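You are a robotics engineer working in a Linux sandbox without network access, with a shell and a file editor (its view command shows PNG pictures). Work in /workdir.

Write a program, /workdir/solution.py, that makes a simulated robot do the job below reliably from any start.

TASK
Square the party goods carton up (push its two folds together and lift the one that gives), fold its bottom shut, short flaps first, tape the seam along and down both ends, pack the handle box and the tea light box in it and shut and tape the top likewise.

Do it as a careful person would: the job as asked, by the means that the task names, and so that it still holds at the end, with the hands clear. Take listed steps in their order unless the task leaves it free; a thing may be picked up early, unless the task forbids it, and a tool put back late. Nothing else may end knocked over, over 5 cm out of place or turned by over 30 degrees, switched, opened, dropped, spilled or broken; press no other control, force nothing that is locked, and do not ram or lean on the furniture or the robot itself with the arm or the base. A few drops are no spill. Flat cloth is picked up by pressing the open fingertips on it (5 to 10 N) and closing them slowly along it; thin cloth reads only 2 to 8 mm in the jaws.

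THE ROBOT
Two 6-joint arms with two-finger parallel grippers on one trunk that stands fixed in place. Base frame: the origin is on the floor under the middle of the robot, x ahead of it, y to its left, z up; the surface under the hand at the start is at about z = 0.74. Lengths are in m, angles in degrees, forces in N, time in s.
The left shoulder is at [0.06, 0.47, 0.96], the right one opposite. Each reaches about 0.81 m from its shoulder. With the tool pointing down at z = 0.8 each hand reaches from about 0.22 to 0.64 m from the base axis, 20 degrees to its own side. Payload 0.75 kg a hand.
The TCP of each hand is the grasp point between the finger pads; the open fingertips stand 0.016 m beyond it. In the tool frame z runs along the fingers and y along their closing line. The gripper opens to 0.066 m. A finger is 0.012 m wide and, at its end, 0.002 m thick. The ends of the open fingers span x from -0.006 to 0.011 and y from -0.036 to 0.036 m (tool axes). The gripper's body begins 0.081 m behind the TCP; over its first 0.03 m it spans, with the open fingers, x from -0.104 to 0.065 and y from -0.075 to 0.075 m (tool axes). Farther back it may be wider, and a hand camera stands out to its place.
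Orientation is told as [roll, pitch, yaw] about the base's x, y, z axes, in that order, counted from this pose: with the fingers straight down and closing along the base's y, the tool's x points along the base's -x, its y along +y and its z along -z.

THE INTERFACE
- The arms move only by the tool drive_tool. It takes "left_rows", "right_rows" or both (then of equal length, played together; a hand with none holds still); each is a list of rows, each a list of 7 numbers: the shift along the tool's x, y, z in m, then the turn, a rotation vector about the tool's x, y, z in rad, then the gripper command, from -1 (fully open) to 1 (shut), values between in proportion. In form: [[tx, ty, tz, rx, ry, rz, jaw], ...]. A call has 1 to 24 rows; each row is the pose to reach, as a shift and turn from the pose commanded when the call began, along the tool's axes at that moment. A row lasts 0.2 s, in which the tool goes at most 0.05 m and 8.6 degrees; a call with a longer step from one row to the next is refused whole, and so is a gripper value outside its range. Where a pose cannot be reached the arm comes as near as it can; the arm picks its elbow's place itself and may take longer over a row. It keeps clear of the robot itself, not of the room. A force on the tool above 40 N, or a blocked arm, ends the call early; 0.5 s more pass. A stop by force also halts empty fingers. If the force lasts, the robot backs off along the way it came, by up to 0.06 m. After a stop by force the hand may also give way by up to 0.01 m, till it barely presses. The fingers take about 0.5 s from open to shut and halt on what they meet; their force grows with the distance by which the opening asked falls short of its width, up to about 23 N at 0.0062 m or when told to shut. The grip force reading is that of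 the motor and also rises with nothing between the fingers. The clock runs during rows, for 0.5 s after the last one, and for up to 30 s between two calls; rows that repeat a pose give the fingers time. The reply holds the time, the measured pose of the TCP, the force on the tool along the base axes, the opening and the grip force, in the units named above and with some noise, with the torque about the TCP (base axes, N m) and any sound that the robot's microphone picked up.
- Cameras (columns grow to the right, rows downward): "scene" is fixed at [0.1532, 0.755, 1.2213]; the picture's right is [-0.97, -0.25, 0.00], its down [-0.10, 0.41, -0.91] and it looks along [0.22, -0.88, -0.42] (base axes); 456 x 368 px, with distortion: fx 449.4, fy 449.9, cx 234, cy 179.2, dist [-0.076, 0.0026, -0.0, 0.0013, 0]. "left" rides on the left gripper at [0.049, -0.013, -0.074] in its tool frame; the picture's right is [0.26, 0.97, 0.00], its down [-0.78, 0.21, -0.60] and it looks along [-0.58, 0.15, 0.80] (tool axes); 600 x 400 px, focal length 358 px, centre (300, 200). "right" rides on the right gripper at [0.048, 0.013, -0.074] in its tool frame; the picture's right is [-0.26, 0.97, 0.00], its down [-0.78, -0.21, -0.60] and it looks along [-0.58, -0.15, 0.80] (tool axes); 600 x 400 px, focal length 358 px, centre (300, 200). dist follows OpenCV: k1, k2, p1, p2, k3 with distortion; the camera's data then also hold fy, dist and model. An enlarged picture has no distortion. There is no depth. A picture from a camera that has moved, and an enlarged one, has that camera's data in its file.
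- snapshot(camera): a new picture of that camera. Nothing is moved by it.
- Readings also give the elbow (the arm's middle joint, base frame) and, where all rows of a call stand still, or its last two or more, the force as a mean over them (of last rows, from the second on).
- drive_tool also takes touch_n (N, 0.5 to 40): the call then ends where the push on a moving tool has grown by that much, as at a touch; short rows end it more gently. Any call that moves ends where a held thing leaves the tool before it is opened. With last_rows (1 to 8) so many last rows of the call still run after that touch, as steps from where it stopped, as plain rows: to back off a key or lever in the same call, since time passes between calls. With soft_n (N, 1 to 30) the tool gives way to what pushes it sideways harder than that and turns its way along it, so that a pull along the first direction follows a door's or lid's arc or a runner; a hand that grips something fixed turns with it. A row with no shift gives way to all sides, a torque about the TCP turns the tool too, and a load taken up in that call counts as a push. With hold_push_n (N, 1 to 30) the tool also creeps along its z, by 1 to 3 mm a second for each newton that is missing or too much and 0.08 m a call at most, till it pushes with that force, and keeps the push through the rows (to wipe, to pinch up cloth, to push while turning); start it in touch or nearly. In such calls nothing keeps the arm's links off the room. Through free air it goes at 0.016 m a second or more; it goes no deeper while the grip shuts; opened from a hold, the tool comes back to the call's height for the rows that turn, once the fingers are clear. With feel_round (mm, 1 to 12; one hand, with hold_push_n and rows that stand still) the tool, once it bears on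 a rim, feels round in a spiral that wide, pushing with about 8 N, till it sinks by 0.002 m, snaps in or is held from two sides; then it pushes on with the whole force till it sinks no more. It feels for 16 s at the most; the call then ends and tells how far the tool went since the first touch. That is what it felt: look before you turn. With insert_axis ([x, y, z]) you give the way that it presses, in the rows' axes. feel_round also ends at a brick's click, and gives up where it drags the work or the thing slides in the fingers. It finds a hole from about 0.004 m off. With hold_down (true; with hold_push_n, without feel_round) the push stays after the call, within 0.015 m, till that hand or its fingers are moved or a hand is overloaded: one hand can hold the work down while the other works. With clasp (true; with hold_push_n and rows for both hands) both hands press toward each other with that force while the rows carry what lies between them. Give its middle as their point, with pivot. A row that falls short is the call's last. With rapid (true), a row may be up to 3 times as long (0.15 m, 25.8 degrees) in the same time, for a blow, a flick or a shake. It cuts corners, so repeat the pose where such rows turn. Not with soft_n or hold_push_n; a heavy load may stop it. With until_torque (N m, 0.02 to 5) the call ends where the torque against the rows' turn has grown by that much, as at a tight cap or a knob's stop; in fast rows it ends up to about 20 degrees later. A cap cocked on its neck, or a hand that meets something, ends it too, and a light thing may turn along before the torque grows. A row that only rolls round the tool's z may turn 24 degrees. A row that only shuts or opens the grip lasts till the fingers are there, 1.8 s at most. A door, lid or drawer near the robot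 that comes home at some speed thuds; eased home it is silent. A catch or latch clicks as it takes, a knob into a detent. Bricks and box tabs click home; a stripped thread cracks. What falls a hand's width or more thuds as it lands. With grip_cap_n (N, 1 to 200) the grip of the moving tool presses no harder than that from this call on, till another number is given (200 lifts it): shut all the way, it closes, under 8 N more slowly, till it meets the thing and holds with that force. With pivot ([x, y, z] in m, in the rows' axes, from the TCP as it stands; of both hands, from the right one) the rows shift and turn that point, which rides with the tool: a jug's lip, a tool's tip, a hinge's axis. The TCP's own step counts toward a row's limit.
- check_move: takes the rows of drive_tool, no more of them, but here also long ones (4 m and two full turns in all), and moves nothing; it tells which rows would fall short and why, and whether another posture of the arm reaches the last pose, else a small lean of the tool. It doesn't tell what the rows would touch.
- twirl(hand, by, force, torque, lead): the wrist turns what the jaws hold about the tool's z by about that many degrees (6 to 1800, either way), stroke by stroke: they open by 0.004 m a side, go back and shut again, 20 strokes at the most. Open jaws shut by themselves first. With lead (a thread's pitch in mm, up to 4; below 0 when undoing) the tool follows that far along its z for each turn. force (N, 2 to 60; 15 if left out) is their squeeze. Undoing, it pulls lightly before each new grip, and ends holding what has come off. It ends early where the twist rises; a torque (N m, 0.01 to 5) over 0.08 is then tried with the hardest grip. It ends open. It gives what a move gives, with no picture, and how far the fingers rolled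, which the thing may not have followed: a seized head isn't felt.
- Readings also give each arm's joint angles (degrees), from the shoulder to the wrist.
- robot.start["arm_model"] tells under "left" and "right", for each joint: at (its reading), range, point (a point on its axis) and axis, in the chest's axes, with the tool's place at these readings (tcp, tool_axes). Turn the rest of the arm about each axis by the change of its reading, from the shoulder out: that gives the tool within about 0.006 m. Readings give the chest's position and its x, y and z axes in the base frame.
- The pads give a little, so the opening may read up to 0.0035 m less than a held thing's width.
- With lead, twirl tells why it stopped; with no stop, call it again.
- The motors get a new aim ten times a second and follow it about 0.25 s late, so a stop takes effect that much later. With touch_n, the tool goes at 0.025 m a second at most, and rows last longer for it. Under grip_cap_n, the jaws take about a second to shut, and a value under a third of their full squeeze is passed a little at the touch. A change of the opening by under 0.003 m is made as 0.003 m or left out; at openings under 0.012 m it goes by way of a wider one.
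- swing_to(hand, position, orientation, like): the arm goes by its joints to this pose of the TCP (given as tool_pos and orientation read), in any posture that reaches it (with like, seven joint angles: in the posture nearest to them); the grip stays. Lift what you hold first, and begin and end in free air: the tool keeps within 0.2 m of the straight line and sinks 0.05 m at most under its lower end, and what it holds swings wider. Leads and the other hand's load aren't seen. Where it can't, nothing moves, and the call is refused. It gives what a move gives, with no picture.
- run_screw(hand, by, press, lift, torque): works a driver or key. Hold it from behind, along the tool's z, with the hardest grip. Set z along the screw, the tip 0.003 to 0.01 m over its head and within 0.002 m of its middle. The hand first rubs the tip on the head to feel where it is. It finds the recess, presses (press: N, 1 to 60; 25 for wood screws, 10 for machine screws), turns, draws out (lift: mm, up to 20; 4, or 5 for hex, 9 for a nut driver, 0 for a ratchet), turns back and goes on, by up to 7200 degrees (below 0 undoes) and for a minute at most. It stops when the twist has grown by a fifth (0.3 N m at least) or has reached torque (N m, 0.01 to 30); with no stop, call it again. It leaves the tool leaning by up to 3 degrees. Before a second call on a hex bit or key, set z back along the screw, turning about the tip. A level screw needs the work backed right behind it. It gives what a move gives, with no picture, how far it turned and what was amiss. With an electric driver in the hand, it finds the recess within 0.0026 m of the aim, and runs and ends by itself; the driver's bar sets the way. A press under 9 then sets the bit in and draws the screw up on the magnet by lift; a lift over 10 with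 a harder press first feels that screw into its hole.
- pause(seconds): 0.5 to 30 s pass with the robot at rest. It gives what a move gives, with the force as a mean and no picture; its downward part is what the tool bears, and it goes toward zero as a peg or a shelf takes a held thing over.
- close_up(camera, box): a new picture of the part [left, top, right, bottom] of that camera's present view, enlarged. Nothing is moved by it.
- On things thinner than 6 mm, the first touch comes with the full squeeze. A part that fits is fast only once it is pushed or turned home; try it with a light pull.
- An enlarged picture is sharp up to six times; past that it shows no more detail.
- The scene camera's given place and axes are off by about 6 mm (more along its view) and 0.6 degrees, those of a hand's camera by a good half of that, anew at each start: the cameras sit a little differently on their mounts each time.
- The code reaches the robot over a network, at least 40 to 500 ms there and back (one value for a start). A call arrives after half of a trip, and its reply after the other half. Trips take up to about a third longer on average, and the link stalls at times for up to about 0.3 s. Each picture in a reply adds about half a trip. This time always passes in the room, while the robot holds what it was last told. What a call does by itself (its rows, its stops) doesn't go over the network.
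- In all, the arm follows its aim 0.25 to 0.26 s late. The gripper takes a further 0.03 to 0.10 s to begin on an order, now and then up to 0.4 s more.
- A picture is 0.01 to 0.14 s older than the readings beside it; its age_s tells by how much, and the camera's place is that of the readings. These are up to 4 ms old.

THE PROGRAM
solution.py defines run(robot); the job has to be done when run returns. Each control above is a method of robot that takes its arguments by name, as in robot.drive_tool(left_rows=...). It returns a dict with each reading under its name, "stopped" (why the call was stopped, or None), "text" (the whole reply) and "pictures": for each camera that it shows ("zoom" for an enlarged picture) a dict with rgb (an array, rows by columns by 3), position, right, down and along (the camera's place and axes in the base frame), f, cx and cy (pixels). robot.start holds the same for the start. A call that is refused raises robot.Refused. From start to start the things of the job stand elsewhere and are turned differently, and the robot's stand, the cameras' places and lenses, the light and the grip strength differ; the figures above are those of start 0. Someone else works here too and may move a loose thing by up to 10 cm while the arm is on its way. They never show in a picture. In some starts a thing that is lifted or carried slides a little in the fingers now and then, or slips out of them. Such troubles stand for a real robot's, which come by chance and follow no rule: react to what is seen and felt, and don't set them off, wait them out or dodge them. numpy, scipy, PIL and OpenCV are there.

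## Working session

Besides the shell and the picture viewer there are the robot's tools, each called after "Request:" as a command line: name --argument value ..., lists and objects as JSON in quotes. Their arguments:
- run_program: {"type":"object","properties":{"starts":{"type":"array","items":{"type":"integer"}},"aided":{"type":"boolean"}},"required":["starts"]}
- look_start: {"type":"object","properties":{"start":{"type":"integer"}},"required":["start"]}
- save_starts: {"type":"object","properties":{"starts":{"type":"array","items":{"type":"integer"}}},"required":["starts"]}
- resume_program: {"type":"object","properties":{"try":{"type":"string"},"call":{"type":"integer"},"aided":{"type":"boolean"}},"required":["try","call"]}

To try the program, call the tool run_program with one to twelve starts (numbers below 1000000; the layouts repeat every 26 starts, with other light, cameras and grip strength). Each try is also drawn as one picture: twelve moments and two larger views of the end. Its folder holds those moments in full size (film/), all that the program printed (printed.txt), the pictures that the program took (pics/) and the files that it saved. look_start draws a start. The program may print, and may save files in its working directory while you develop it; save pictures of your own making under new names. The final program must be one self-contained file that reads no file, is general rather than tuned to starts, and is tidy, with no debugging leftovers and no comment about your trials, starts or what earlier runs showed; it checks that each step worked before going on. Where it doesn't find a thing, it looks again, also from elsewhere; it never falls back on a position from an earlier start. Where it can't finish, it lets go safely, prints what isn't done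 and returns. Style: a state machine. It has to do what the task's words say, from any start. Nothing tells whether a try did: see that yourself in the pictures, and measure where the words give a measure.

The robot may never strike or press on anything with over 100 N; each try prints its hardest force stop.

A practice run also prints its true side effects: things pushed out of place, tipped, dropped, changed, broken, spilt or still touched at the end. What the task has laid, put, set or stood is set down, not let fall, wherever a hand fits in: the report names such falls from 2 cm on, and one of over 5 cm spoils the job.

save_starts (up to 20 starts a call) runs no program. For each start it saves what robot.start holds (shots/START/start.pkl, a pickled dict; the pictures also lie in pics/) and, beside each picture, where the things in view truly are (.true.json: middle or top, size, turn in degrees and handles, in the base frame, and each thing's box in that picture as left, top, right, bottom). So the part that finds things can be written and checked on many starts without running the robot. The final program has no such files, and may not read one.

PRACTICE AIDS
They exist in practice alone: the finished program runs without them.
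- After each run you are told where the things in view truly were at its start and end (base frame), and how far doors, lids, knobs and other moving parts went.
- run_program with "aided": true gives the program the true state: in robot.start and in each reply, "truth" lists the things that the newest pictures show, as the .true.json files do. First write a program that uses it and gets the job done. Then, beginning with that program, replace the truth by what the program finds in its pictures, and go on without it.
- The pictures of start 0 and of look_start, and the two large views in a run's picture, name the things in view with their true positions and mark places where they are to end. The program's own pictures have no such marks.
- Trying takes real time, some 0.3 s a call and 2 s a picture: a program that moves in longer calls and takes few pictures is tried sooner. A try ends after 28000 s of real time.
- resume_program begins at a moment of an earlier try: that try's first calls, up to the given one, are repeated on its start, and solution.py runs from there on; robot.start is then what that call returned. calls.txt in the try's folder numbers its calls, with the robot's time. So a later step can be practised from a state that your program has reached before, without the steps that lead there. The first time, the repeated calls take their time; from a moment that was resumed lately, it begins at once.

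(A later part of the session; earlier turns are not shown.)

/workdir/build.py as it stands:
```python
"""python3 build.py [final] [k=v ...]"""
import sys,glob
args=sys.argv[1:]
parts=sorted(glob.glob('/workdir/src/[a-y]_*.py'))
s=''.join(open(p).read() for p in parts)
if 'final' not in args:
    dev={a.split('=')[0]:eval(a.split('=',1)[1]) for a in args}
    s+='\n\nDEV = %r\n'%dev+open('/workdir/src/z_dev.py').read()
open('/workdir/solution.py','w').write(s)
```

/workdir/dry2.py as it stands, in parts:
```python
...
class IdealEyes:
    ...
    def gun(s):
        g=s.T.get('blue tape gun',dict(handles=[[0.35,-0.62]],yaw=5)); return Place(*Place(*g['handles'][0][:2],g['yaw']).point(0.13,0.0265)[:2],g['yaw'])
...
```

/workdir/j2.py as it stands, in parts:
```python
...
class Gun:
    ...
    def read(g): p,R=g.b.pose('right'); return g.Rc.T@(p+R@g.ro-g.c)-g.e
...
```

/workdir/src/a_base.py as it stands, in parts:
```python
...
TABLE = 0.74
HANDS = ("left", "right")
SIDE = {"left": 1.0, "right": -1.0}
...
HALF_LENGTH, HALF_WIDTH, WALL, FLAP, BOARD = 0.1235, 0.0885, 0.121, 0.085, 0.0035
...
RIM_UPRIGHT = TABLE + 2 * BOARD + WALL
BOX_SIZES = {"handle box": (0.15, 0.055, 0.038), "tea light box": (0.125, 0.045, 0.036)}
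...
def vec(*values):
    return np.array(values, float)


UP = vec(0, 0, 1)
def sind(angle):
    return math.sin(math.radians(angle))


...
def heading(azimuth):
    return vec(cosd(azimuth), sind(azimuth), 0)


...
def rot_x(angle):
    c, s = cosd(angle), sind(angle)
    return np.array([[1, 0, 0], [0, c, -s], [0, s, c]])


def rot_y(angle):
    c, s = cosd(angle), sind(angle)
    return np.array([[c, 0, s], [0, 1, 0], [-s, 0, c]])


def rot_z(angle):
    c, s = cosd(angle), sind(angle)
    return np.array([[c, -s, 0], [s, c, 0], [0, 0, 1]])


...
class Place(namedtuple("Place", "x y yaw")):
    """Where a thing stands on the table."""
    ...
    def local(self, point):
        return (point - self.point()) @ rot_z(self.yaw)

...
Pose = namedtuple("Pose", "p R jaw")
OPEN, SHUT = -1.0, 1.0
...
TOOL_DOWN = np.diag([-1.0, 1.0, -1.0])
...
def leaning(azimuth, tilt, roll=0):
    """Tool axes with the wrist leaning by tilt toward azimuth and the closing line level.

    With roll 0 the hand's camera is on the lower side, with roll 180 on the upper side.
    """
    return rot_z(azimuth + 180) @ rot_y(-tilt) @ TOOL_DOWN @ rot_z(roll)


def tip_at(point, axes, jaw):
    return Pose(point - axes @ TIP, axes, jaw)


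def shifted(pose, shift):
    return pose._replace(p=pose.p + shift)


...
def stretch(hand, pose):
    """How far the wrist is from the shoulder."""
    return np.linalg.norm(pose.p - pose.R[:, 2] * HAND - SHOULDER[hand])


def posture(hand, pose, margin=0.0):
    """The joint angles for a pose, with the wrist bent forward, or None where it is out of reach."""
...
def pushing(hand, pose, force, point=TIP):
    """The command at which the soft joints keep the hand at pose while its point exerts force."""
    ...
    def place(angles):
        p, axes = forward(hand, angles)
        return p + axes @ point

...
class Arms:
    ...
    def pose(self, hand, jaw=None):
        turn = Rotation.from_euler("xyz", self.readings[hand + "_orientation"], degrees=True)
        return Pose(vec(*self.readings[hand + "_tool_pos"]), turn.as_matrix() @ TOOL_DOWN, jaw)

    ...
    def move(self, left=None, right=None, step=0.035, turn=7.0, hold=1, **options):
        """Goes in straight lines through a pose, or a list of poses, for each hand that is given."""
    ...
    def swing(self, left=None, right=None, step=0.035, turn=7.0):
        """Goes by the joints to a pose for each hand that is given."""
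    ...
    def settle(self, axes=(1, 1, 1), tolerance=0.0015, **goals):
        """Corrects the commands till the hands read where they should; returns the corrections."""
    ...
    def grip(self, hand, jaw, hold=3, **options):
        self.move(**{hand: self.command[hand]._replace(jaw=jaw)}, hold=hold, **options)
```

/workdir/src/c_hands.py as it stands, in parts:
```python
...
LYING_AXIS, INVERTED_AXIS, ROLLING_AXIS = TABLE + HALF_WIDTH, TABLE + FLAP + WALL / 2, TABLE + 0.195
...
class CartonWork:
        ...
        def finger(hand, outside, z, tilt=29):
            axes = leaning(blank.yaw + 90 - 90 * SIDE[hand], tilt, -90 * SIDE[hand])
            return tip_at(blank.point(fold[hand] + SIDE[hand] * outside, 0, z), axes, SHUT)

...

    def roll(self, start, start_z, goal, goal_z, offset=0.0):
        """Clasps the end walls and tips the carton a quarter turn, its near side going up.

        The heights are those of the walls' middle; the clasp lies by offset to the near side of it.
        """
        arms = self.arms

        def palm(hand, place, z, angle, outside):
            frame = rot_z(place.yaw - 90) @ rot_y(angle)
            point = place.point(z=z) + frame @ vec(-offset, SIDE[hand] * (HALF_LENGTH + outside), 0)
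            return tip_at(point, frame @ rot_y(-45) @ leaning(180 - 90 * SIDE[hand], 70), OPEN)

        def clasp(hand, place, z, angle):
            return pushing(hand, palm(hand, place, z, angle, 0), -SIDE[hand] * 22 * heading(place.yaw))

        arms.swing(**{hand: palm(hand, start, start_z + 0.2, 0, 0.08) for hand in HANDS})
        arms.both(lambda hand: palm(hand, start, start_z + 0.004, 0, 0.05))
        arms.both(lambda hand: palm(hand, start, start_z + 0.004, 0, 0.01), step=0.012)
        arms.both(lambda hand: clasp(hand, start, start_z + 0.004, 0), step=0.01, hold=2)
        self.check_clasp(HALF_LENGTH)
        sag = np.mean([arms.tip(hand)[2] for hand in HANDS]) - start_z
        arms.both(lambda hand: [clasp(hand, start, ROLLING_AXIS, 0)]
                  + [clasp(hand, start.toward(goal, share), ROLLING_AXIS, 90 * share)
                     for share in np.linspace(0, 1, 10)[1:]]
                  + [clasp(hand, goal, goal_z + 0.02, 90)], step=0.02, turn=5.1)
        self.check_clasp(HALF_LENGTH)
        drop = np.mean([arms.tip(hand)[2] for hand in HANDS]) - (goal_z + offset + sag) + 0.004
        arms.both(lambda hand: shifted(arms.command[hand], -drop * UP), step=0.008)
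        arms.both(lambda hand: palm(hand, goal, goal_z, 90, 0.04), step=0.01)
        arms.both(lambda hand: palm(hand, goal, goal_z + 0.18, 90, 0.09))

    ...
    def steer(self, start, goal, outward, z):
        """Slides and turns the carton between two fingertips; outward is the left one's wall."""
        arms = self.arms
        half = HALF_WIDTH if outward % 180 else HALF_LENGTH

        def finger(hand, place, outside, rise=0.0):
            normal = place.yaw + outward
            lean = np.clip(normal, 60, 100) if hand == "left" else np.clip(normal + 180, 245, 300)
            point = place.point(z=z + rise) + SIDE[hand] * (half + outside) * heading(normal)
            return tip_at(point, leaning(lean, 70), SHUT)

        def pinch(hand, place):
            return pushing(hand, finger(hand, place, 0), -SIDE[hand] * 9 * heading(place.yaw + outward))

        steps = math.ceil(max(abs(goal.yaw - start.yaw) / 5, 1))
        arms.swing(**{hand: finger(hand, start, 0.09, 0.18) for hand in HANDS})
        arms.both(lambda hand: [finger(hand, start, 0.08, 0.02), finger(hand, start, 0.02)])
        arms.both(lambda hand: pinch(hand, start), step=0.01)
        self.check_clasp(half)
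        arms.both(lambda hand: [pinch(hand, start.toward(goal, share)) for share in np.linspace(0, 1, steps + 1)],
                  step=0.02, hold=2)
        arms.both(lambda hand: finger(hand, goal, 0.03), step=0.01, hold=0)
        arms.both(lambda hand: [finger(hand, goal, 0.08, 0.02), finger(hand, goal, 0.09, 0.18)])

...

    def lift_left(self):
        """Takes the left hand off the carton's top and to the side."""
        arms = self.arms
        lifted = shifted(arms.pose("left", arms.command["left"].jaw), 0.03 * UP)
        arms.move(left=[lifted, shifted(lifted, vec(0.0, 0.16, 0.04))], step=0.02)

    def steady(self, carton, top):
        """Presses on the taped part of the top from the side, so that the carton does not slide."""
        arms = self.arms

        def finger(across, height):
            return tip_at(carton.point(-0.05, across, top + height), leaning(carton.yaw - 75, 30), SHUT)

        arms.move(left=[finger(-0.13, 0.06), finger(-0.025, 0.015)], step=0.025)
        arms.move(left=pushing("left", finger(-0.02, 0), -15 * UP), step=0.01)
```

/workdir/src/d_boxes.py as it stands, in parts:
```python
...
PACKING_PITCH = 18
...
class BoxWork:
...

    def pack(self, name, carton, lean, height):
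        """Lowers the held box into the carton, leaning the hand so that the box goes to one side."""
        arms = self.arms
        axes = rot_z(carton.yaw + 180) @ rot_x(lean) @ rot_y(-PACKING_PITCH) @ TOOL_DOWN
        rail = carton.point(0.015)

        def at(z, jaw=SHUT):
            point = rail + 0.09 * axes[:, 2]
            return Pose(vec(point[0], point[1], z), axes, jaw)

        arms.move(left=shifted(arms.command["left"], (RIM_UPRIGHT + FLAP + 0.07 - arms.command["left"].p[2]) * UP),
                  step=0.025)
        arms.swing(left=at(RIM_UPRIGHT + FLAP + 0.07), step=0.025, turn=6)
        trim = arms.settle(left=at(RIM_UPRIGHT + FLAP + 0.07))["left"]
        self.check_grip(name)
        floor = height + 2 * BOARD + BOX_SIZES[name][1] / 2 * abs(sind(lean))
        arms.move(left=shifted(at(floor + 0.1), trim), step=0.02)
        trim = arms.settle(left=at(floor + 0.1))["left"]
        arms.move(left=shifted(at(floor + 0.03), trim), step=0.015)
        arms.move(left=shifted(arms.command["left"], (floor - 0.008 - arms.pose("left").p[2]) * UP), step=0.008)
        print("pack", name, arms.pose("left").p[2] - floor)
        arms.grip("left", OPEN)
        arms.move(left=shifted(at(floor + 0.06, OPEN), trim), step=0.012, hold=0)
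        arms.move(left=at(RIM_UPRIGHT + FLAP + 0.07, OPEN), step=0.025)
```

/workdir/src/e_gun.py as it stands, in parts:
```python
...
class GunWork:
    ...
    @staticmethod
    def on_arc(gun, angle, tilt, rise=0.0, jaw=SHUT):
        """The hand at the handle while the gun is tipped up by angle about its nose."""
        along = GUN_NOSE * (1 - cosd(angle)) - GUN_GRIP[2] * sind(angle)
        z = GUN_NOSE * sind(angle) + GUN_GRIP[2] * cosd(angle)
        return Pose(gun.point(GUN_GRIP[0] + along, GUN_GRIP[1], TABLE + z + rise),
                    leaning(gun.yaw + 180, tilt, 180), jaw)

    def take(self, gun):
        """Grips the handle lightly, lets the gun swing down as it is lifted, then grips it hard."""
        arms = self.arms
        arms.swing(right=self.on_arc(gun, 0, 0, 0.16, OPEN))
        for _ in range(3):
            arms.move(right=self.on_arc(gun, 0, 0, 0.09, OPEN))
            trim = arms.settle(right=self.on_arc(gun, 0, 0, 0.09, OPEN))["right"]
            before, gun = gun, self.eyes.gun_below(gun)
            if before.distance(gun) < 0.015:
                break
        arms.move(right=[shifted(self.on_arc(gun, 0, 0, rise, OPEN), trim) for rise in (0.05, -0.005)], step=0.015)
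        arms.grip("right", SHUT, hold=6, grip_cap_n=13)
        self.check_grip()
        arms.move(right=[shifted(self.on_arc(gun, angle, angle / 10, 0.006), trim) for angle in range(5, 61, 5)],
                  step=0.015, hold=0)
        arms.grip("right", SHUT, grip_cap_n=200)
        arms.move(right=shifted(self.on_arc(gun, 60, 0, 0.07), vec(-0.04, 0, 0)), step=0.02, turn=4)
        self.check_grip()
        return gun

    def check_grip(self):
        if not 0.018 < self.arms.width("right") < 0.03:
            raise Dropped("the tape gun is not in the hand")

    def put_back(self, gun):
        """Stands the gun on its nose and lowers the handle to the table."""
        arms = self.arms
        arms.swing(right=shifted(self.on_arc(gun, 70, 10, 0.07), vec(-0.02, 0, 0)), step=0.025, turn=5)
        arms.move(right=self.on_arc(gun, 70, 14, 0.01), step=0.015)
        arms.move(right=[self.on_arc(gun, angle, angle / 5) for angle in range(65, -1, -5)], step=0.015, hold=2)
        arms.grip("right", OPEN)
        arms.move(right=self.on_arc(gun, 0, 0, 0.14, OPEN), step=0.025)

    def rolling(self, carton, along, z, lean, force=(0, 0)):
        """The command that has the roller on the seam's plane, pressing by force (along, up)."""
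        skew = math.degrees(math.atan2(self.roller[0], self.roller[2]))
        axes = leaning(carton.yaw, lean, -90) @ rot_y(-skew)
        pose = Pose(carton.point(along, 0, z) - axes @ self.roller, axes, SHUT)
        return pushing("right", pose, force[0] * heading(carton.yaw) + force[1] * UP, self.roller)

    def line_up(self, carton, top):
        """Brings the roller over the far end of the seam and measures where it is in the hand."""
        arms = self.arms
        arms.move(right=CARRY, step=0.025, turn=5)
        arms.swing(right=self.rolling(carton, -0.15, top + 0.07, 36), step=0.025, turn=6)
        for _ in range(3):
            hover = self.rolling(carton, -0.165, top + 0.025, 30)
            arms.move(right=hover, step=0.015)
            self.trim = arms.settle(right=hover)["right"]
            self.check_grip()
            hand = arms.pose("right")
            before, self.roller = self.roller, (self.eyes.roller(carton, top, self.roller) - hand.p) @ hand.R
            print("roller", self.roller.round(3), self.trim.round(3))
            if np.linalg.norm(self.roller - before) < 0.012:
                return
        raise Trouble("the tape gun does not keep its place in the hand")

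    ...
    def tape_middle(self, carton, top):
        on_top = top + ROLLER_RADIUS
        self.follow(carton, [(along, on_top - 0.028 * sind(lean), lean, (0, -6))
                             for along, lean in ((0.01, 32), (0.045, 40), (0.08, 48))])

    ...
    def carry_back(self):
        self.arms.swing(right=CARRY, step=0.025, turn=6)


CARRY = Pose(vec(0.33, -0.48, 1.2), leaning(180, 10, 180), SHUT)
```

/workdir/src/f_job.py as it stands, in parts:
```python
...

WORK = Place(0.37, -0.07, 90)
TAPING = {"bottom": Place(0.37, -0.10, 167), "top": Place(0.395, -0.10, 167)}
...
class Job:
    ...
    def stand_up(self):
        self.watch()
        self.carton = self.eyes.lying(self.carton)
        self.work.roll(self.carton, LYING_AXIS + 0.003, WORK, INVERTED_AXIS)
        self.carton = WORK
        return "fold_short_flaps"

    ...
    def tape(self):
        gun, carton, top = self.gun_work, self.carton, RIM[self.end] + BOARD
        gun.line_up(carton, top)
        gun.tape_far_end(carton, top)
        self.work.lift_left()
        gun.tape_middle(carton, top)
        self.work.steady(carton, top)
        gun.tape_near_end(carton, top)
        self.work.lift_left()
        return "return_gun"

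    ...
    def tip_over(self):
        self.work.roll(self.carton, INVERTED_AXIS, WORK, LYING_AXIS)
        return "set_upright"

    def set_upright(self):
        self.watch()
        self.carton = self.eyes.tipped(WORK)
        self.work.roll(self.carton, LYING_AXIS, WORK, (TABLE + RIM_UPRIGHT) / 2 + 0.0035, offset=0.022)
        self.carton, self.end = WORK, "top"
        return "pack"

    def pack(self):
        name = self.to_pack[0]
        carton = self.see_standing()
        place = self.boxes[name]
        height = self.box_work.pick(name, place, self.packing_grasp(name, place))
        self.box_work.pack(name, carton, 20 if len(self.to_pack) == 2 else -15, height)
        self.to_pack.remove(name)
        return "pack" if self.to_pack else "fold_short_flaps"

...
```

```bash
cd /workdir; cat > /tmp/t.py <<'EOF'
exec(open('/workdir/src/a_base.py').read())
np.set_printoptions(precision=0,suppress=True,linewidth=200)
for hand in HANDS:
  for tilt in (70,90):
    for roll in (0,180):
      for r0 in (-45,-90,0,45,-135):
        Q=[];Z=[];S=[]
        for y,z,a in ((-0.11,1.03,0),(-0.11,0.83,0),(-0.01,0.83,0),(-0.07,0.935,0),(-0.07,0.935,30),(-0.07,0.935,60),(-0.07,0.935,90),(-0.07,0.83,90),(-0.07,1.03,90)):
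            p=tip_at(vec(0.37,y+SIDE[hand]*0.1235,z),rot_y(a+r0)@leaning(180-90*SIDE[hand],tilt,roll),-1)
            Q.append(posture(hand,p,-99)); S.append(stretch(hand,p))
            body=p.p+np.array([(-0.104,0.03,-0.09),(-0.104,-0.03,-0.09),(0.065,0.02,-0.08),(0.065,-0.02,-0.08),(0.02,0.075,-0.09),(-0.02,0.075,-0.09),(0.02,-0.075,-0.09),(-0.02,-0.075,-0.09)])@p.R.T; Z.append(body[:,2].min())
        Q=np.array(Q); print(hand,tilt,roll,r0,'q3',Q[:,3].min().round(),Q[:,3].max().round(),'q4',Q[:,4].min().round(),Q[:,4].max().round(),'q5',Q[:,5],'low %.3f'%min(Z))
EOF
python3 /tmp/t.py
```

```text
left 70 0 -45 q3 84.0 143.0 q4 34.0 69.0 q5 [-176.  148.  145.  162. -151. -113.  -84.  -98.  -68.] low 0.791
left 70 0 -90 q3 86.0 157.0 q4 46.0 86.0 q5 [ 112.   96.   93.  103.  140. -174. -131. -150. -110.] low 0.755
left 70 0 0 q3 86.0 113.0 q4 47.0 85.0 q5 [-107. -147. -153. -131.  -97.  -71.  -47.  -58.  -34.] low 0.755
left 70 0 45 q3 85.0 111.0 q4 66.0 96.0 q5 [ -65.  -94. -102.  -84.  -59.  -36.  -14.  -22.   -3.] low 0.712
left 70 0 -135 q3 114.0 151.0 q4 38.0 102.0 q5 [  66.   54.   49.   58.   87.  120.  162.  147. -176.] low 0.712
left 70 180 -45 q3 85.0 142.0 q4 34.0 70.0 q5 [  4. -32. -35. -18.  27.  66.  95.  81. 111.] low 0.763
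left 70 180 -90 q3 87.0 156.0 q4 47.0 86.0 q5 [-67. -83. -87. -77. -40.   5.  48.  29.  69.] low 0.755
left 70 180 0 q3 87.0 113.0 q4 47.0 85.0 q5 [ 72.  32.  26.  48.  81. 108. 132. 121. 145.] low 0.755
left 70 180 45 q3 86.0 111.0 q4 66.0 96.0 q5 [114.  84.  77.  95. 120. 143. 166. 157. 177.] low 0.740
left 70 180 -135 q3 114.0 150.0 q4 39.0 101.0 q5 [-113. -126. -131. -121.  -92.  -59.  -18.  -33.    4.] low 0.740
left 90 0 -45 q3 113.0 126.0 q4 61.0 84.0 q5 [ 179.  154.  149.  164. -166. -136. -106. -117.  -91.] low 0.765
left 90 0 -90 q3 113.0 126.0 q4 62.0 84.0 q5 [ 134.  109.  104.  118.  149.  179. -151. -163. -136.] low 0.755
left 90 0 0 q3 113.0 125.0 q4 61.0 84.0 q5 [-136. -160. -166. -151. -121.  -91.  -61.  -72.  -46.] low 0.755
left 90 0 45 q3 113.0 125.0 q4 62.0 84.0 q5 [ -91. -115. -120. -106.  -76.  -46.  -16.  -28.   -2.] low 0.733
left 90 0 -135 q3 113.0 126.0 q4 62.0 84.0 q5 [ 88.  64.  58.  73. 103. 133. 164. 152. 178.] low 0.733
left 90 180 -45 q3 114.0 125.0 q4 62.0 84.0 q5 [ -1. -25. -31. -16.  13.  43.  73.  62.  88.] low 0.733
left 90 180 -90 q3 113.0 125.0 q4 62.0 84.0 q5 [-46. -70. -76. -61. -31.  -2.  28.  17.  43.] low 0.723
left 90 180 0 q3 114.0 125.0 q4 62.0 84.0 q5 [ 43.  19.  14.  28.  58.  88. 118. 107. 133.] low 0.723
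left 90 180 45 q3 113.0 126.0 q4 62.0 84.0 q5 [ 88.  64.  58.  73. 103. 133. 164. 152. 178.] low 0.733
left 90 180 -135 q3 113.0 125.0 q4 62.0 84.0 q5 [ -91. -115. -120. -106.  -76.  -46.  -16.  -28.   -2.] low 0.733
right 70 0 -45 q3 77.0 129.0 q4 62.0 85.0 q5 [-172.  142.  144.  164. -155. -120.  -91. -106.  -75.] low 0.791
right 70 0 -90 q3 79.0 140.0 q4 61.0 92.0 q5 [ 126.   87.   92.  104.  142. -175. -136. -157. -116.] low 0.755
right 70 0 0 q3 76.0 103.0 q4 62.0 97.0 q5 [-118. -158. -154. -136. -105.  -78.  -54.  -66.  -40.] low 0.755
right 70 0 45 q3 73.0 97.0 q4 75.0 104.0 q5 [ -77. -108. -103.  -91.  -66.  -42.  -20.  -30.   -6.] low 0.712
right 70 0 -135 q3 97.0 132.0 q4 57.0 106.0 q5 [  72.   42.   48.   55.   86.  122.  164.  143. -172.] low 0.712
right 70 180 -45 q3 77.0 128.0 q4 63.0 85.0 q5 [  7. -38. -36. -17.  24.  59.  88.  73. 104.] low 0.763
right 70 180 -90 q3 79.0 139.0 q4 62.0 91.0 q5 [-54. -92. -88. -76. -38.   4.  42.  22.  63.] low 0.755
right 70 180 0 q3 76.0 103.0 q4 63.0 97.0 q5 [ 61.  21.  25.  42.  74. 101. 125. 113. 140.] low 0.755
right 70 180 45 q3 73.0 97.0 q4 75.0 104.0 q5 [102.  71.  76.  88. 113. 137. 160. 149. 174.] low 0.740
right 70 180 -135 q3 97.0 132.0 q4 58.0 105.0 q5 [-107. -137. -132. -124.  -93.  -57.  -17.  -38.    7.] low 0.740
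right 90 0 -45 q3 93.0 111.0 q4 82.0 89.0 q5 [ 179.  145.  148.  161. -169. -139. -109. -123.  -91.] low 0.765
right 90 0 -90 q3 93.0 111.0 q4 82.0 89.0 q5 [ 133.  100.  103.  115.  146.  176. -154. -169. -136.] low 0.755
right 90 0 0 q3 93.0 111.0 q4 82.0 89.0 q5 [-136. -169. -167. -154. -124.  -94.  -64.  -79.  -46.] low 0.755
right 90 0 45 q3 93.0 111.0 q4 82.0 89.0 q5 [ -91. -124. -121. -109.  -79.  -49.  -19.  -34.   -2.] low 0.733
right 90 0 -135 q3 93.0 111.0 q4 82.0 89.0 q5 [ 88.  55.  58.  70. 100. 130. 161. 146. 179.] low 0.733
right 90 180 -45 q3 93.0 111.0 q4 82.0 89.0 q5 [ -2. -35. -32. -19.  10.  40.  70.  55.  88.] low 0.733
right 90 180 -90 q3 93.0 110.0 q4 82.0 89.0 q5 [-46. -79. -76. -64. -34.  -5.  25.  11.  43.] low 0.723
right 90 180 0 q3 93.0 111.0 q4 82.0 89.0 q5 [ 43.  10.  13.  25.  55.  85. 115. 100. 133.] low 0.723
right 90 180 45 q3 93.0 111.0 q4 82.0 89.0 q5 [ 88.  55.  58.  70. 100. 130. 161. 146. 179.] low 0.733
right 90 180 -135 q3 93.0 111.0 q4 82.0 89.0 q5 [ -91. -124. -121. -109.  -79.  -49.  -19.  -34.   -2.] low 0.733
```

```bash
cd /workdir; python3 - <<'EOF'
s=open('/workdir/src/c_hands.py').read()
s=s.replace("leaning(180 - 90 * SIDE[hand], 70), OPEN)","leaning(180 - 90 * SIDE[hand], 58, 180), OPEN)")
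s=s.replace('''        def finger(hand, place, outside, rise=0.0):
            normal = place.yaw + outward
            lean = np.clip(normal, 60, 100) if hand == "left" else np.clip(normal + 180, 245, 300)
            point = place.point(z=z + rise) + SIDE[hand] * (half + outside) * heading(normal)
            return tip_at(point, leaning(lean, 70), SHUT)
''','''        def finger(hand, place, outside, back=0.0, rise=0.0):
            normal = place.yaw + outward
            lean = np.clip(normal, 72, 100) if hand == "left" else np.clip(normal + 180, 245, 295)
            point = place.point(z=z + rise) + SIDE[hand] * (half + outside) * heading(normal)
            return tip_at(point + back * heading(lean), leaning(lean, 68, 180), SHUT)
''')
s=s.replace("finger(hand, start, 0.09, 0.18)","finger(hand, start, 0.02, 0.09, 0.18)").replace("finger(hand, start, 0.08, 0.02)","finger(hand, start, 0.02, 0.07, 0.02)")
s=s.replace("finger(hand, goal, 0.09, 0.18)","finger(hand, goal, 0.02, 0.09, 0.18)").replace("finger(hand, goal, 0.08, 0.02)","finger(hand, goal, 0.02, 0.07, 0.02)").replace("finger(hand, goal, 0.03)","finger(hand, goal, 0.02)")
open('/workdir/src/c_hands.py','w').write(s)
EOF
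python3 build.py && python3 dry2.py 7 v;  sed -i 's/leaning(lean, 68, 180)/leaning(lean, 68)/' src/c_hands.py; python3 build.py && python3 dry2.py 7
```

```text
7
   t=240
   == [90] tape t=240
   == [0] survey t=0
   == [1] make_room t=5
   park handle box Place(x=0.359, y=0.245, yaw=-70.0) Grasp(flip=0, pitch=10, roll=0, offset=0) Place(x=0.365, y=np.float64(0.22572940605662684), yaw=0)
   == [14] make_room t=30
   == [15] place_blank t=32
   == [22] place_blank t=46
   == [23] square_up t=49
   == [35] stand_up t=79
   == [46] fold_short_flaps t=109
   == [53] turn_for_taping t=133
   == [62] turn_for_taping t=158
   == [71] turn_for_taping t=186
   == [73] fold_long_flaps t=194
   == [81] take_gun t=216
   == [90] tape t=240
   TROUBLE the right hand cannot reach [ 0.33 -0.48  1.2 ] [('tape', 867), ('line_up', 695)]
   left [ 0.2802 -0.0732  0.9329] [73.9665477247019, 35.28403396168205, 0.0, 66.13800027835971, -20.90843729791492, 59.78708418687239, 46.18415829599896] [0, 0, 0]
   right [ 0.414  -0.6109  1.028 ] [-21.704648994989103, 4.278638399079009, 0.0, 90.87950712422285, 6.996250749827019e-14, 84.84185447669819, 153.295351005011] [0, 0, 0]
7 t=223 == [86] tape t=223 TROUBLE the right hand cannot reach [ 0.33 -0.48  1.2 ] [('tape', 867), ('line_up', 695)]
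```

```bash
cd /workdir; sed -i 's/CARRY = Pose(vec(0.33, -0.48, 1.2), leaning(180, 10, 180), SHUT)/CARRY = Pose(vec(0.31, -0.50, 1.14), leaning(180, 10, 180), SHUT)/' src/e_gun.py; python3 build.py && python3 dry2.py 7 $(seq 0 25)
```

```text
7 t=264 == [86] tape t=223 TROUBLE the left hand cannot reach [ 0.424 -0.081  0.98 ] [('tape', 871), ('steady', 518)]
0 t=290 == [99] tape t=249 TROUBLE the left hand cannot reach [ 0.424 -0.081  0.98 ] [('tape', 871), ('steady', 518)]
1 t=291 == [99] tape t=250 TROUBLE the left hand cannot reach [ 0.424 -0.081  0.98 ] [('tape', 871), ('steady', 518)]
2 t=303 == [106] tape t=262 TROUBLE the left hand cannot reach [ 0.424 -0.081  0.98 ] [('tape', 871), ('steady', 518)]
3 t=304 == [106] tape t=263 TROUBLE the left hand cannot reach [ 0.424 -0.081  0.98 ] [('tape', 871), ('steady', 518)]
4 t=293 == [99] tape t=252 TROUBLE the left hand cannot reach [ 0.424 -0.081  0.98 ] [('tape', 871), ('steady', 518)]
5 t=305 == [106] tape t=264 TROUBLE the left hand cannot reach [ 0.424 -0.081  0.98 ] [('tape', 871), ('steady', 518)]
6 t=241 == [73] tape t=200 TROUBLE the left hand cannot reach [ 0.424 -0.081  0.98 ] [('tape', 871), ('steady', 518)]
7 t=264 == [86] tape t=223 TROUBLE the left hand cannot reach [ 0.424 -0.081  0.98 ] [('tape', 871), ('steady', 518)]
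8 t=312 == [108] tape t=272 TROUBLE the left hand cannot reach [ 0.424 -0.081  0.98 ] [('tape', 871), ('steady', 518)]
9 t=297 == [99] tape t=256 TROUBLE the left hand cannot reach [ 0.424 -0.081  0.98 ] [('tape', 871), ('steady', 518)]
10 t=294 == [99] tape t=253 TROUBLE the left hand cannot reach [ 0.424 -0.081  0.98 ] [('tape', 871), ('steady', 518)]
11 t=290 == [99] tape t=249 TROUBLE the left hand cannot reach [ 0.424 -0.081  0.98 ] [('tape', 871), ('steady', 518)]
12 t=291 == [99] tape t=250 TROUBLE the left hand cannot reach [ 0.424 -0.081  0.98 ] [('tape', 871), ('steady', 518)]
13 t=267 == [86] tape t=226 TROUBLE the left hand cannot reach [ 0.424 -0.081  0.98 ] [('tape', 871), ('steady', 518)]
14 t=240 == [73] tape t=199 TROUBLE the left hand cannot reach [ 0.424 -0.081  0.98 ] [('tape', 871), ('steady', 518)]
15 t=294 == [99] tape t=254 TROUBLE the left hand cannot reach [ 0.424 -0.081  0.98 ] [('tape', 871), ('steady', 518)]
16 t=293 == [99] tape t=251 TROUBLE the left hand cannot reach [ 0.424 -0.081  0.98 ] [('tape', 871), ('steady', 518)]
17 t=288 == [99] tape t=247 TROUBLE the left hand cannot reach [ 0.424 -0.081  0.98 ] [('tape', 871), ('steady', 518)]
18 t=242 == [73] tape t=201 TROUBLE the left hand cannot reach [ 0.424 -0.081  0.98 ] [('tape', 871), ('steady', 518)]
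19 t=241 == [73] tape t=200 TROUBLE the left hand cannot reach [ 0.424 -0.081  0.98 ] [('tape', 871), ('steady', 518)]
20 t=300 == [101] tape t=260 TROUBLE the left hand cannot reach [ 0.424 -0.081  0.98 ] [('tape', 871), ('steady', 518)]
21 t=288 == [99] tape t=248 TROUBLE the left hand cannot reach [ 0.424 -0.081  0.98 ] [('tape', 871), ('steady', 518)]
22 t=290 == [99] tape t=248 TROUBLE the left hand cannot reach [ 0.424 -0.081  0.98 ] [('tape', 871), ('steady', 518)]
23 t=299 == [100] tape t=257 TROUBLE the left hand cannot reach [ 0.424 -0.081  0.98 ] [('tape', 871), ('steady', 518)]
24 t=295 == [99] tape t=254 TROUBLE the left hand cannot reach [ 0.424 -0.081  0.98 ] [('tape', 871), ('steady', 518)]
25 t=294 == [100] tape t=253 TROUBLE the left hand cannot reach [ 0.424 -0.081  0.98 ] [('tape', 871), ('steady', 518)]
```

```bash
cd /workdir; python3 - <<'EOF'
s=open('/workdir/src/c_hands.py').read()
i=s.index('    def lift_left')
s=s[:i]+'''    def lift_left(self):
        """Takes the left hand off the carton's top and to the side."""
        lifted = shifted(self.arms.pose("left", OPEN), 0.025 * UP)
        self.arms.move(left=[lifted, shifted(lifted, vec(0.02, 0.2, 0.04))], step=0.025)

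    def steady(self, carton, top):
        """Presses on the left flap from the side, clear of the seam, so that the carton does not slide."""
        arms = self.arms

        def fingers(across, height):
            return tip_at(carton.point(0, across, top + height), leaning(carton.yaw - 90, 30, 180), OPEN)

        arms.swing(left=fingers(-0.2, 0.06))
        arms.move(left=fingers(-0.062, 0.015), step=0.025)
        trim = arms.settle(axes=(1, 1, 0), left=fingers(-0.062, 0.015))["left"]
        arms.move(left=pushing("left", shifted(fingers(-0.06, 0), trim), -16 * UP), step=0.01)
'''
open('/workdir/src/c_hands.py','w').write(s)
s=open('/workdir/src/f_job.py').read()
s=s.replace('''        gun.tape_middle(carton, top)
        self.work.steady(carton, top)
''','''        self.work.steady(carton, top)
        gun.tape_middle(carton, top)
''')
open('/workdir/src/f_job.py','w').write(s)
EOF
python3 build.py && python3 dry2.py 7 $(seq 0 25) | cut -c1-200
```

```text
7 t=451 == [164] pack t=428 TROUBLE the left hand cannot reach [ 0.399 -0.083  1.023] [('pack', 902), ('pack', 616)]
0 t=476 == [177] pack t=453 TROUBLE the left hand cannot reach [ 0.399 -0.083  1.023] [('pack', 902), ('pack', 616)]
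1 t=478 == [177] pack t=455 TROUBLE the left hand cannot reach [ 0.399 -0.083  1.023] [('pack', 902), ('pack', 616)]
2 t=345 == [138] return_gun t=334 TROUBLE the right hand cannot reach [ 0.606 -0.612  1.041] [('return_gun', 879), ('put_back', 680)]
3 t=491 == [184] pack t=467 TROUBLE the left hand cannot reach [ 0.399 -0.083  1.023] [('pack', 902), ('pack', 616)]
4 t=480 == [177] pack t=456 TROUBLE the left hand cannot reach [ 0.399 -0.083  1.023] [('pack', 902), ('pack', 616)]
5 t=493 == [184] pack t=469 TROUBLE the left hand cannot reach [ 0.399 -0.083  1.023] [('pack', 902), ('pack', 616)]
6 t=427 == [151] pack t=404 TROUBLE the left hand cannot reach [ 0.399 -0.083  1.023] [('pack', 902), ('pack', 616)]
7 t=451 == [164] pack t=428 TROUBLE the left hand cannot reach [ 0.399 -0.083  1.023] [('pack', 902), ('pack', 616)]
8 t=500 == [186] pack t=476 TROUBLE the left hand cannot reach [ 0.399 -0.083  1.023] [('pack', 902), ('pack', 616)]
9 t=484 == [177] pack t=461 TROUBLE the left hand cannot reach [ 0.399 -0.083  1.023] [('pack', 902), ('pack', 616)]
10 t=481 == [177] pack t=458 TROUBLE the left hand cannot reach [ 0.399 -0.083  1.023] [('pack', 902), ('pack', 616)]
11 t=477 == [177] pack t=454 TROUBLE the left hand cannot reach [ 0.399 -0.083  1.023] [('pack', 902), ('pack', 616)]
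12 t=478 == [177] pack t=455 TROUBLE the left hand cannot reach [ 0.399 -0.083  1.023] [('pack', 902), ('pack', 616)]
13 t=454 == [164] pack t=431 TROUBLE the left hand cannot reach [ 0.399 -0.083  1.023] [('pack', 902), ('pack', 616)]
14 t=430 == [151] pack t=404 TROUBLE the left hand cannot reach [ 0.399 -0.083  1.023] [('pack', 902), ('pack', 616)]
15 t=480 == [177] pack t=457 TROUBLE the left hand cannot reach [ 0.399 -0.083  1.023] [('pack', 902), ('pack', 616)]
16 t=481 == [177] pack t=457 TROUBLE the left hand cannot reach [ 0.399 -0.083  1.023] [('pack', 902), ('pack', 616)]
17 t=474 == [177] pack t=451 TROUBLE the left hand cannot reach [ 0.399 -0.083  1.023] [('pack', 902), ('pack', 616)]
18 t=430 == [151] pack t=406 TROUBLE the left hand cannot reach [ 0.399 -0.083  1.023] [('pack', 902), ('pack', 616)]
19 t=431 == [151] pack t=404 TROUBLE the left hand cannot reach [ 0.399 -0.083  1.023] [('pack', 902), ('pack', 616)]
20 t=486 == [179] pack t=463 TROUBLE the left hand cannot reach [ 0.399 -0.083  1.023] [('pack', 902), ('pack', 616)]
21 t=476 == [177] pack t=452 TROUBLE the left hand cannot reach [ 0.399 -0.083  1.023] [('pack', 902), ('pack', 616)]
22 t=477 == [177] pack t=453 TROUBLE the left hand cannot reach [ 0.399 -0.083  1.023] [('pack', 902), ('pack', 616)]
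23 t=487 == [178] pack t=463 TROUBLE the left hand cannot reach [ 0.399 -0.083  1.023] [('pack', 902), ('pack', 616)]
24 t=480 == [177] pack t=457 TROUBLE the left hand cannot reach [ 0.399 -0.083  1.023] [('pack', 902), ('pack', 616)]
25 t=481 == [178] pack t=458 TROUBLE the left hand cannot reach [ 0.399 -0.083  1.023] [('pack', 902), ('pack', 616)]
```

```bash
cd /workdir; python3 - <<'EOF'
s=open('/workdir/src/e_gun.py').read()
s=s.replace('''    def on_arc(gun, angle, tilt, rise=0.0, jaw=SHUT):''','''    def on_arc(gun, angle, rise=0.0, jaw=SHUT):''').replace("leaning(gun.yaw + 180, tilt, 180), jaw)","leaning(gun.yaw + 180, angle / 3, 180), jaw)")
s=s.replace("self.on_arc(gun, 0, 0, ","self.on_arc(gun, 0, ").replace("self.on_arc(gun, angle, angle / 10, 0.006)","self.on_arc(gun, angle, 0.006)")
s=s.replace("shifted(self.on_arc(gun, 60, 0, 0.07), vec(-0.04, 0, 0))","shifted(self.on_arc(gun, 60, 0.07), vec(-0.03, 0, 0))")
s=s.replace('''        arms.swing(right=shifted(self.on_arc(gun, 70, 10, 0.07), vec(-0.02, 0, 0)), step=0.025, turn=5)
        arms.move(right=self.on_arc(gun, 70, 14, 0.01), step=0.015)
        arms.move(right=[self.on_arc(gun, angle, angle / 5) for angle in range(65, -1, -5)], step=0.015, hold=2)
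''','''        arms.move(right=shifted(self.on_arc(gun, 75, 0.05), vec(-0.03, 0, 0)), step=0.025, turn=5)
        arms.move(right=self.on_arc(gun, 75, 0.015), step=0.015)
        arms.move(right=[self.on_arc(gun, angle) for angle in range(70, -1, -5)], step=0.015, hold=2)
''')
s=s.replace('''        arms.swing(right=self.rolling(carton, -0.15, top + 0.07, 36), step=0.025, turn=6)
''','''        arms.swing(right=SKEWED, step=0.025, turn=6)
        arms.grip("right", SHUT)
        arms.move(right=self.rolling(carton, -0.15, top + 0.06, 36), step=0.025, turn=5)
''')
s=s.replace('''        self.arms.swing(right=CARRY, step=0.025, turn=6)
''','''        self.arms.move(right=SKEWED, step=0.025, turn=5)
        self.arms.swing(right=CARRY, step=0.025, turn=6)
''')
s+='''SKEWED = Pose(vec(0.33, -0.36, 1.21), leaning(167, 20, -90) @ rot_y(-30), SHUT)
'''
s=s.replace('''        axes = leaning(carton.yaw, lean, -90) @ rot_y(-skew)
        pose = Pose(carton.point(along, 0, z) - axes @ self.roller, axes, SHUT)
''','''        for more in range(0, 16):
            axes = leaning(carton.yaw, lean + more, -90) @ rot_y(-skew)
            pose = Pose(carton.point(along, 0, z) - axes @ self.roller, axes, SHUT)
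            if stretch("right", pose) < 0.592:
                break
''')
open('/workdir/src/e_gun.py','w').write(s)
s=open('/workdir/src/f_job.py').read()
s=s.replace("WORK = Place(0.37, -0.07, 90)","WORK = Place(0.365, -0.045, 90)")
s=s.replace("self.work.roll(self.carton, LYING_AXIS + 0.003, WORK, INVERTED_AXIS)","self.work.roll(self.carton, LYING_AXIS, WORK, INVERTED_AXIS, (0, 0.015))")
s=s.replace("self.work.roll(self.carton, INVERTED_AXIS, WORK, LYING_AXIS)","self.work.roll(self.carton, INVERTED_AXIS, WORK, LYING_AXIS, (0.015, 0))")
s=s.replace("(TABLE + RIM_UPRIGHT) / 2 + 0.0035, offset=0.022)","RIM_UPRIGHT - WALL / 2, (0.022, 0.015))")
open('/workdir/src/f_job.py','w').write(s)
s=open('/workdir/src/c_hands.py').read()
s=s.replace("def roll(self, start, start_z, goal, goal_z, offset=0.0):","def roll(self, start, start_z, goal, goal_z, offset):")
s=s.replace("the clasp lies by offset to the near side of it.","the clasp lies by offset (nearer, higher) off it.")
s=s.replace("vec(-offset, SIDE[hand] * (HALF_LENGTH + outside), 0)","vec(-offset[0], SIDE[hand] * (HALF_LENGTH + outside), offset[1])").replace("58, 180), OPEN)","56, 180), OPEN)")
s=s.replace("for hand in HANDS]) - start_z\n","for hand in HANDS]) - start_z - offset[1]\n").replace("(goal_z + offset + sag)","(goal_z + offset[0] + sag)")
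s=s.replace("palm(hand, goal, goal_z, 90, 0.04), step=0.01)","palm(hand, goal, goal_z + 0.005, 90, 0.03), step=0.01)")
open('/workdir/src/c_hands.py','w').write(s)
s=open('/workdir/src/d_boxes.py').read()
i=s.index("    def pack(")
s=s[:i]+'''    def pack(self, name, carton, lean, height):
        """Lowers the held box into the carton, leaning the hand so that the box goes to one side."""
        arms = self.arms
        floor = height + 2 * BOARD + BOX_SIZES[name][1] / 2 * abs(sind(lean))

        def at(z, lean, jaw=SHUT):
            axes = rot_z(carton.yaw + 180) @ rot_x(-lean) @ rot_y(-PACKING_PITCH) @ TOOL_DOWN
            point = carton.point(0.018) + 0.09 * axes[:, 2]
            return Pose(vec(point[0], point[1], z), axes, jaw)

        over = at(RIM_UPRIGHT + FLAP + 0.06, 12)
        arms.move(left=shifted(arms.command["left"], (over.p[2] - arms.command["left"].p[2]) * UP), step=0.025)
        arms.swing(left=over, step=0.025, turn=6)
        trim = arms.settle(left=over)["left"]
        self.check_grip(name)
        arms.move(left=[shifted(at(floor + 0.16, 12), trim), shifted(at(floor + 0.11, lean), trim)], step=0.02)
        trim = arms.settle(left=at(floor + 0.11, lean))["left"]
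        arms.move(left=shifted(at(floor + 0.03, lean), trim), step=0.015)
        arms.move(left=shifted(arms.command["left"], (floor - 0.008 - arms.pose("left").p[2]) * UP), step=0.008)
        print("pack", name, arms.pose("left").p[2] - floor, carton.local(arms.pose("left").p))
        arms.grip("left", OPEN)
        arms.move(left=shifted(at(floor + 0.11, lean, OPEN), trim), step=0.015, hold=0)
        arms.move(left=[at(floor + 0.16, 12, OPEN), over._replace(jaw=OPEN)], step=0.025)
'''
open('/workdir/src/d_boxes.py','w').write(s)
EOF
python3 build.py && python3 dry2.py 7 $(seq 0 25) | cut -c1-200
```

```text
7 t=458 == [167] pack t=434 TROUBLE the left hand cannot reach [ 0.347 -0.055  1.013] [('pack', 908), ('pack', 616)]
0 t=483 == [180] pack t=460 TROUBLE the left hand cannot reach [ 0.347 -0.055  1.013] [('pack', 908), ('pack', 616)]
1 t=485 == [180] pack t=461 TROUBLE the left hand cannot reach [ 0.347 -0.055  1.013] [('pack', 908), ('pack', 616)]
2 t=497 == [187] pack t=474 TROUBLE the left hand cannot reach [ 0.347 -0.055  1.013] [('pack', 908), ('pack', 616)]
3 t=497 == [187] pack t=474 TROUBLE the left hand cannot reach [ 0.347 -0.055  1.013] [('pack', 908), ('pack', 616)]
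4 t=486 == [180] pack t=463 TROUBLE the left hand cannot reach [ 0.347 -0.055  1.013] [('pack', 908), ('pack', 616)]
5 t=499 == [187] pack t=476 TROUBLE the left hand cannot reach [ 0.347 -0.055  1.013] [('pack', 908), ('pack', 616)]
6 t=433 == [154] pack t=411 TROUBLE the left hand cannot reach [ 0.347 -0.055  1.013] [('pack', 908), ('pack', 616)]
7 t=458 == [167] pack t=434 TROUBLE the left hand cannot reach [ 0.347 -0.055  1.013] [('pack', 908), ('pack', 616)]
8 t=506 == [189] pack t=483 TROUBLE the left hand cannot reach [ 0.347 -0.055  1.013] [('pack', 908), ('pack', 616)]
9 t=491 == [180] pack t=467 TROUBLE the left hand cannot reach [ 0.347 -0.055  1.013] [('pack', 908), ('pack', 616)]
10 t=488 == [180] pack t=464 TROUBLE the left hand cannot reach [ 0.347 -0.055  1.013] [('pack', 908), ('pack', 616)]
11 t=483 == [180] pack t=460 TROUBLE the left hand cannot reach [ 0.347 -0.055  1.013] [('pack', 908), ('pack', 616)]
12 t=484 == [180] pack t=462 TROUBLE the left hand cannot reach [ 0.347 -0.055  1.013] [('pack', 908), ('pack', 616)]
13 t=461 == [167] pack t=438 TROUBLE the left hand cannot reach [ 0.347 -0.055  1.013] [('pack', 908), ('pack', 616)]
14 t=437 == [154] pack t=410 TROUBLE the left hand cannot reach [ 0.347 -0.055  1.013] [('pack', 908), ('pack', 616)]
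15 t=487 == [180] pack t=464 TROUBLE the left hand cannot reach [ 0.347 -0.055  1.013] [('pack', 908), ('pack', 616)]
16 t=487 == [180] pack t=464 TROUBLE the left hand cannot reach [ 0.347 -0.055  1.013] [('pack', 908), ('pack', 616)]
17 t=480 == [180] pack t=458 TROUBLE the left hand cannot reach [ 0.347 -0.055  1.013] [('pack', 908), ('pack', 616)]
18 t=436 == [154] pack t=413 TROUBLE the left hand cannot reach [ 0.347 -0.055  1.013] [('pack', 908), ('pack', 616)]
19 t=437 == [154] pack t=411 TROUBLE the left hand cannot reach [ 0.347 -0.055  1.013] [('pack', 908), ('pack', 616)]
20 t=493 == [182] pack t=470 TROUBLE the left hand cannot reach [ 0.347 -0.055  1.013] [('pack', 908), ('pack', 616)]
21 t=482 == [180] pack t=459 TROUBLE the left hand cannot reach [ 0.347 -0.055  1.013] [('pack', 908), ('pack', 616)]
22 t=483 == [180] pack t=460 TROUBLE the left hand cannot reach [ 0.347 -0.055  1.013] [('pack', 908), ('pack', 616)]
23 t=493 == [181] pack t=470 TROUBLE the left hand cannot reach [ 0.347 -0.055  1.013] [('pack', 908), ('pack', 616)]
24 t=487 == [180] pack t=464 TROUBLE the left hand cannot reach [ 0.347 -0.055  1.013] [('pack', 908), ('pack', 616)]
25 t=488 == [181] pack t=465 TROUBLE the left hand cannot reach [ 0.347 -0.055  1.013] [('pack', 908), ('pack', 616)]
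```

```bash
cd /workdir; sed -i 's/rot_x(-lean) @ rot_y(-PACKING_PITCH)/rot_x(lean) @ rot_y(-PACKING_PITCH)/' src/d_boxes.py; python3 build.py && python3 dry2.py 7 $(seq 0 25) | cut -c1-200
```

```text
7 t=558 == [214] turn_for_taping t=549 TROUBLE the right hand cannot reach [ 0.289 -0.152  0.839] [('turn_for_taping', 862), ('steer_to', 857), ('steer', 451), ('both', 273)]
0 t=584 == [227] turn_for_taping t=575 TROUBLE the right hand cannot reach [ 0.289 -0.152  0.839] [('turn_for_taping', 862), ('steer_to', 857), ('steer', 451), ('both', 273)]
1 t=585 == [227] turn_for_taping t=576 TROUBLE the right hand cannot reach [ 0.289 -0.152  0.839] [('turn_for_taping', 862), ('steer_to', 857), ('steer', 451), ('both', 273)]
2 t=597 == [234] turn_for_taping t=588 TROUBLE the right hand cannot reach [ 0.289 -0.152  0.839] [('turn_for_taping', 862), ('steer_to', 857), ('steer', 451), ('both', 273)]
3 t=598 == [234] turn_for_taping t=589 TROUBLE the right hand cannot reach [ 0.289 -0.152  0.839] [('turn_for_taping', 862), ('steer_to', 857), ('steer', 451), ('both', 273)]
4 t=587 == [227] turn_for_taping t=578 TROUBLE the right hand cannot reach [ 0.289 -0.152  0.839] [('turn_for_taping', 862), ('steer_to', 857), ('steer', 451), ('both', 273)]
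5 t=599 == [234] turn_for_taping t=590 TROUBLE the right hand cannot reach [ 0.289 -0.152  0.839] [('turn_for_taping', 862), ('steer_to', 857), ('steer', 451), ('both', 273)]
6 t=543 == [203] turn_for_taping t=534 TROUBLE the right hand cannot reach [ 0.289 -0.152  0.839] [('turn_for_taping', 862), ('steer_to', 857), ('steer', 451), ('both', 273)]
7 t=558 == [214] turn_for_taping t=549 TROUBLE the right hand cannot reach [ 0.289 -0.152  0.839] [('turn_for_taping', 862), ('steer_to', 857), ('steer', 451), ('both', 273)]
8 t=606 == [236] turn_for_taping t=597 TROUBLE the right hand cannot reach [ 0.289 -0.152  0.839] [('turn_for_taping', 862), ('steer_to', 857), ('steer', 451), ('both', 273)]
9 t=591 == [227] turn_for_taping t=582 TROUBLE the right hand cannot reach [ 0.289 -0.152  0.839] [('turn_for_taping', 862), ('steer_to', 857), ('steer', 451), ('both', 273)]
10 t=588 == [227] turn_for_taping t=579 TROUBLE the right hand cannot reach [ 0.289 -0.152  0.839] [('turn_for_taping', 862), ('steer_to', 857), ('steer', 451), ('both', 273)]
11 t=584 == [227] turn_for_taping t=575 TROUBLE the right hand cannot reach [ 0.289 -0.152  0.839] [('turn_for_taping', 862), ('steer_to', 857), ('steer', 451), ('both', 273)]
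12 t=585 == [227] turn_for_taping t=576 TROUBLE the right hand cannot reach [ 0.289 -0.152  0.839] [('turn_for_taping', 862), ('steer_to', 857), ('steer', 451), ('both', 273)]
13 t=496 == [184] pack t=477 TROUBLE the left hand cannot reach [0.586 0.275 1.013] [('pack', 908), ('pack', 615)]
14 t=543 == [203] turn_for_taping t=534 TROUBLE the right hand cannot reach [ 0.289 -0.152  0.839] [('turn_for_taping', 862), ('steer_to', 857), ('steer', 451), ('both', 273)]
15 t=588 == [227] turn_for_taping t=579 TROUBLE the right hand cannot reach [ 0.289 -0.152  0.839] [('turn_for_taping', 862), ('steer_to', 857), ('steer', 451), ('both', 273)]
16 t=587 == [227] turn_for_taping t=578 TROUBLE the right hand cannot reach [ 0.289 -0.152  0.839] [('turn_for_taping', 862), ('steer_to', 857), ('steer', 451), ('both', 273)]
17 t=582 == [227] turn_for_taping t=573 TROUBLE the right hand cannot reach [ 0.289 -0.152  0.839] [('turn_for_taping', 862), ('steer_to', 857), ('steer', 451), ('both', 273)]
18 t=545 == [203] turn_for_taping t=536 TROUBLE the right hand cannot reach [ 0.289 -0.152  0.839] [('turn_for_taping', 862), ('steer_to', 857), ('steer', 451), ('both', 273)]
19 t=542 == [203] turn_for_taping t=533 TROUBLE the right hand cannot reach [ 0.289 -0.152  0.839] [('turn_for_taping', 862), ('steer_to', 857), ('steer', 451), ('both', 273)]
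20 t=594 == [229] turn_for_taping t=585 TROUBLE the right hand cannot reach [ 0.289 -0.152  0.839] [('turn_for_taping', 862), ('steer_to', 857), ('steer', 451), ('both', 273)]
21 t=582 == [227] turn_for_taping t=573 TROUBLE the right hand cannot reach [ 0.289 -0.152  0.839] [('turn_for_taping', 862), ('steer_to', 857), ('steer', 451), ('both', 273)]
22 t=583 == [227] turn_for_taping t=574 TROUBLE the right hand cannot reach [ 0.289 -0.152  0.839] [('turn_for_taping', 862), ('steer_to', 857), ('steer', 451), ('both', 273)]
23 t=593 == [228] turn_for_taping t=584 TROUBLE the right hand cannot reach [ 0.289 -0.152  0.839] [('turn_for_taping', 862), ('steer_to', 857), ('steer', 451), ('both', 273)]
24 t=589 == [227] turn_for_taping t=580 TROUBLE the right hand cannot reach [ 0.289 -0.152  0.839] [('turn_for_taping', 862), ('steer_to', 857), ('steer', 451), ('both', 273)]
25 t=588 == [228] turn_for_taping t=579 TROUBLE the right hand cannot reach [ 0.289 -0.152  0.839] [('turn_for_taping', 862), ('steer_to', 857), ('steer', 451), ('both', 273)]
```

```bash
cd /workdir; python3 - <<'EOF'
s=open('/workdir/src/d_boxes.py').read()
s=s.replace('''        arms.move(left=shifted(arms.command["left"], (over.p[2] - arms.command["left"].p[2]) * UP), step=0.025)
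        arms.swing(left=over, step=0.025, turn=6)
''','''        arms.swing(left=shifted(over, 0.29 * heading(carton.yaw)), step=0.025, turn=6)
        arms.move(left=over, step=0.025)
''')
open('/workdir/src/d_boxes.py','w').write(s)
s=open('/workdir/src/c_hands.py').read()
s=s.replace("245, 295","256, 295")
open('/workdir/src/c_hands.py','w').write(s)
EOF
python3 build.py && python3 dry2.py 7 $(seq 0 25) | cut -c1-200
```

```text
7 t=738 == [282] finish t=729
     tight right [('turn_for_taping', 862), ('steer_to', 857), ('steer', 451)]
0 t=764 == [295] finish t=754
1 t=765 == [295] finish t=757
2 t=778 == [302] finish t=770
3 t=778 == [302] finish t=768
4 t=767 == [295] finish t=757
5 t=779 == [302] finish t=770
6 t=721 == [271] finish t=712
7 t=738 == [282] finish t=729
8 t=786 == [304] finish t=777
9 t=771 == [295] finish t=762
10 t=768 == [295] finish t=759
11 t=764 == [295] finish t=755
12 t=765 == [295] finish t=756
13 t=748 == [284] finish t=739
14 t=723 == [271] finish t=714
15 t=767 == [295] finish t=758
16 t=769 == [295] finish t=760
17 t=760 == [295] finish t=751
18 t=725 == [271] finish t=716
19 t=722 == [271] finish t=713
20 t=772 == [297] finish t=763
21 t=762 == [295] finish t=753
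22 t=763 == [295] finish t=755
23 t=775 == [296] finish t=766
24 t=766 == [295] finish t=757
25 t=768 == [296] finish t=759
```

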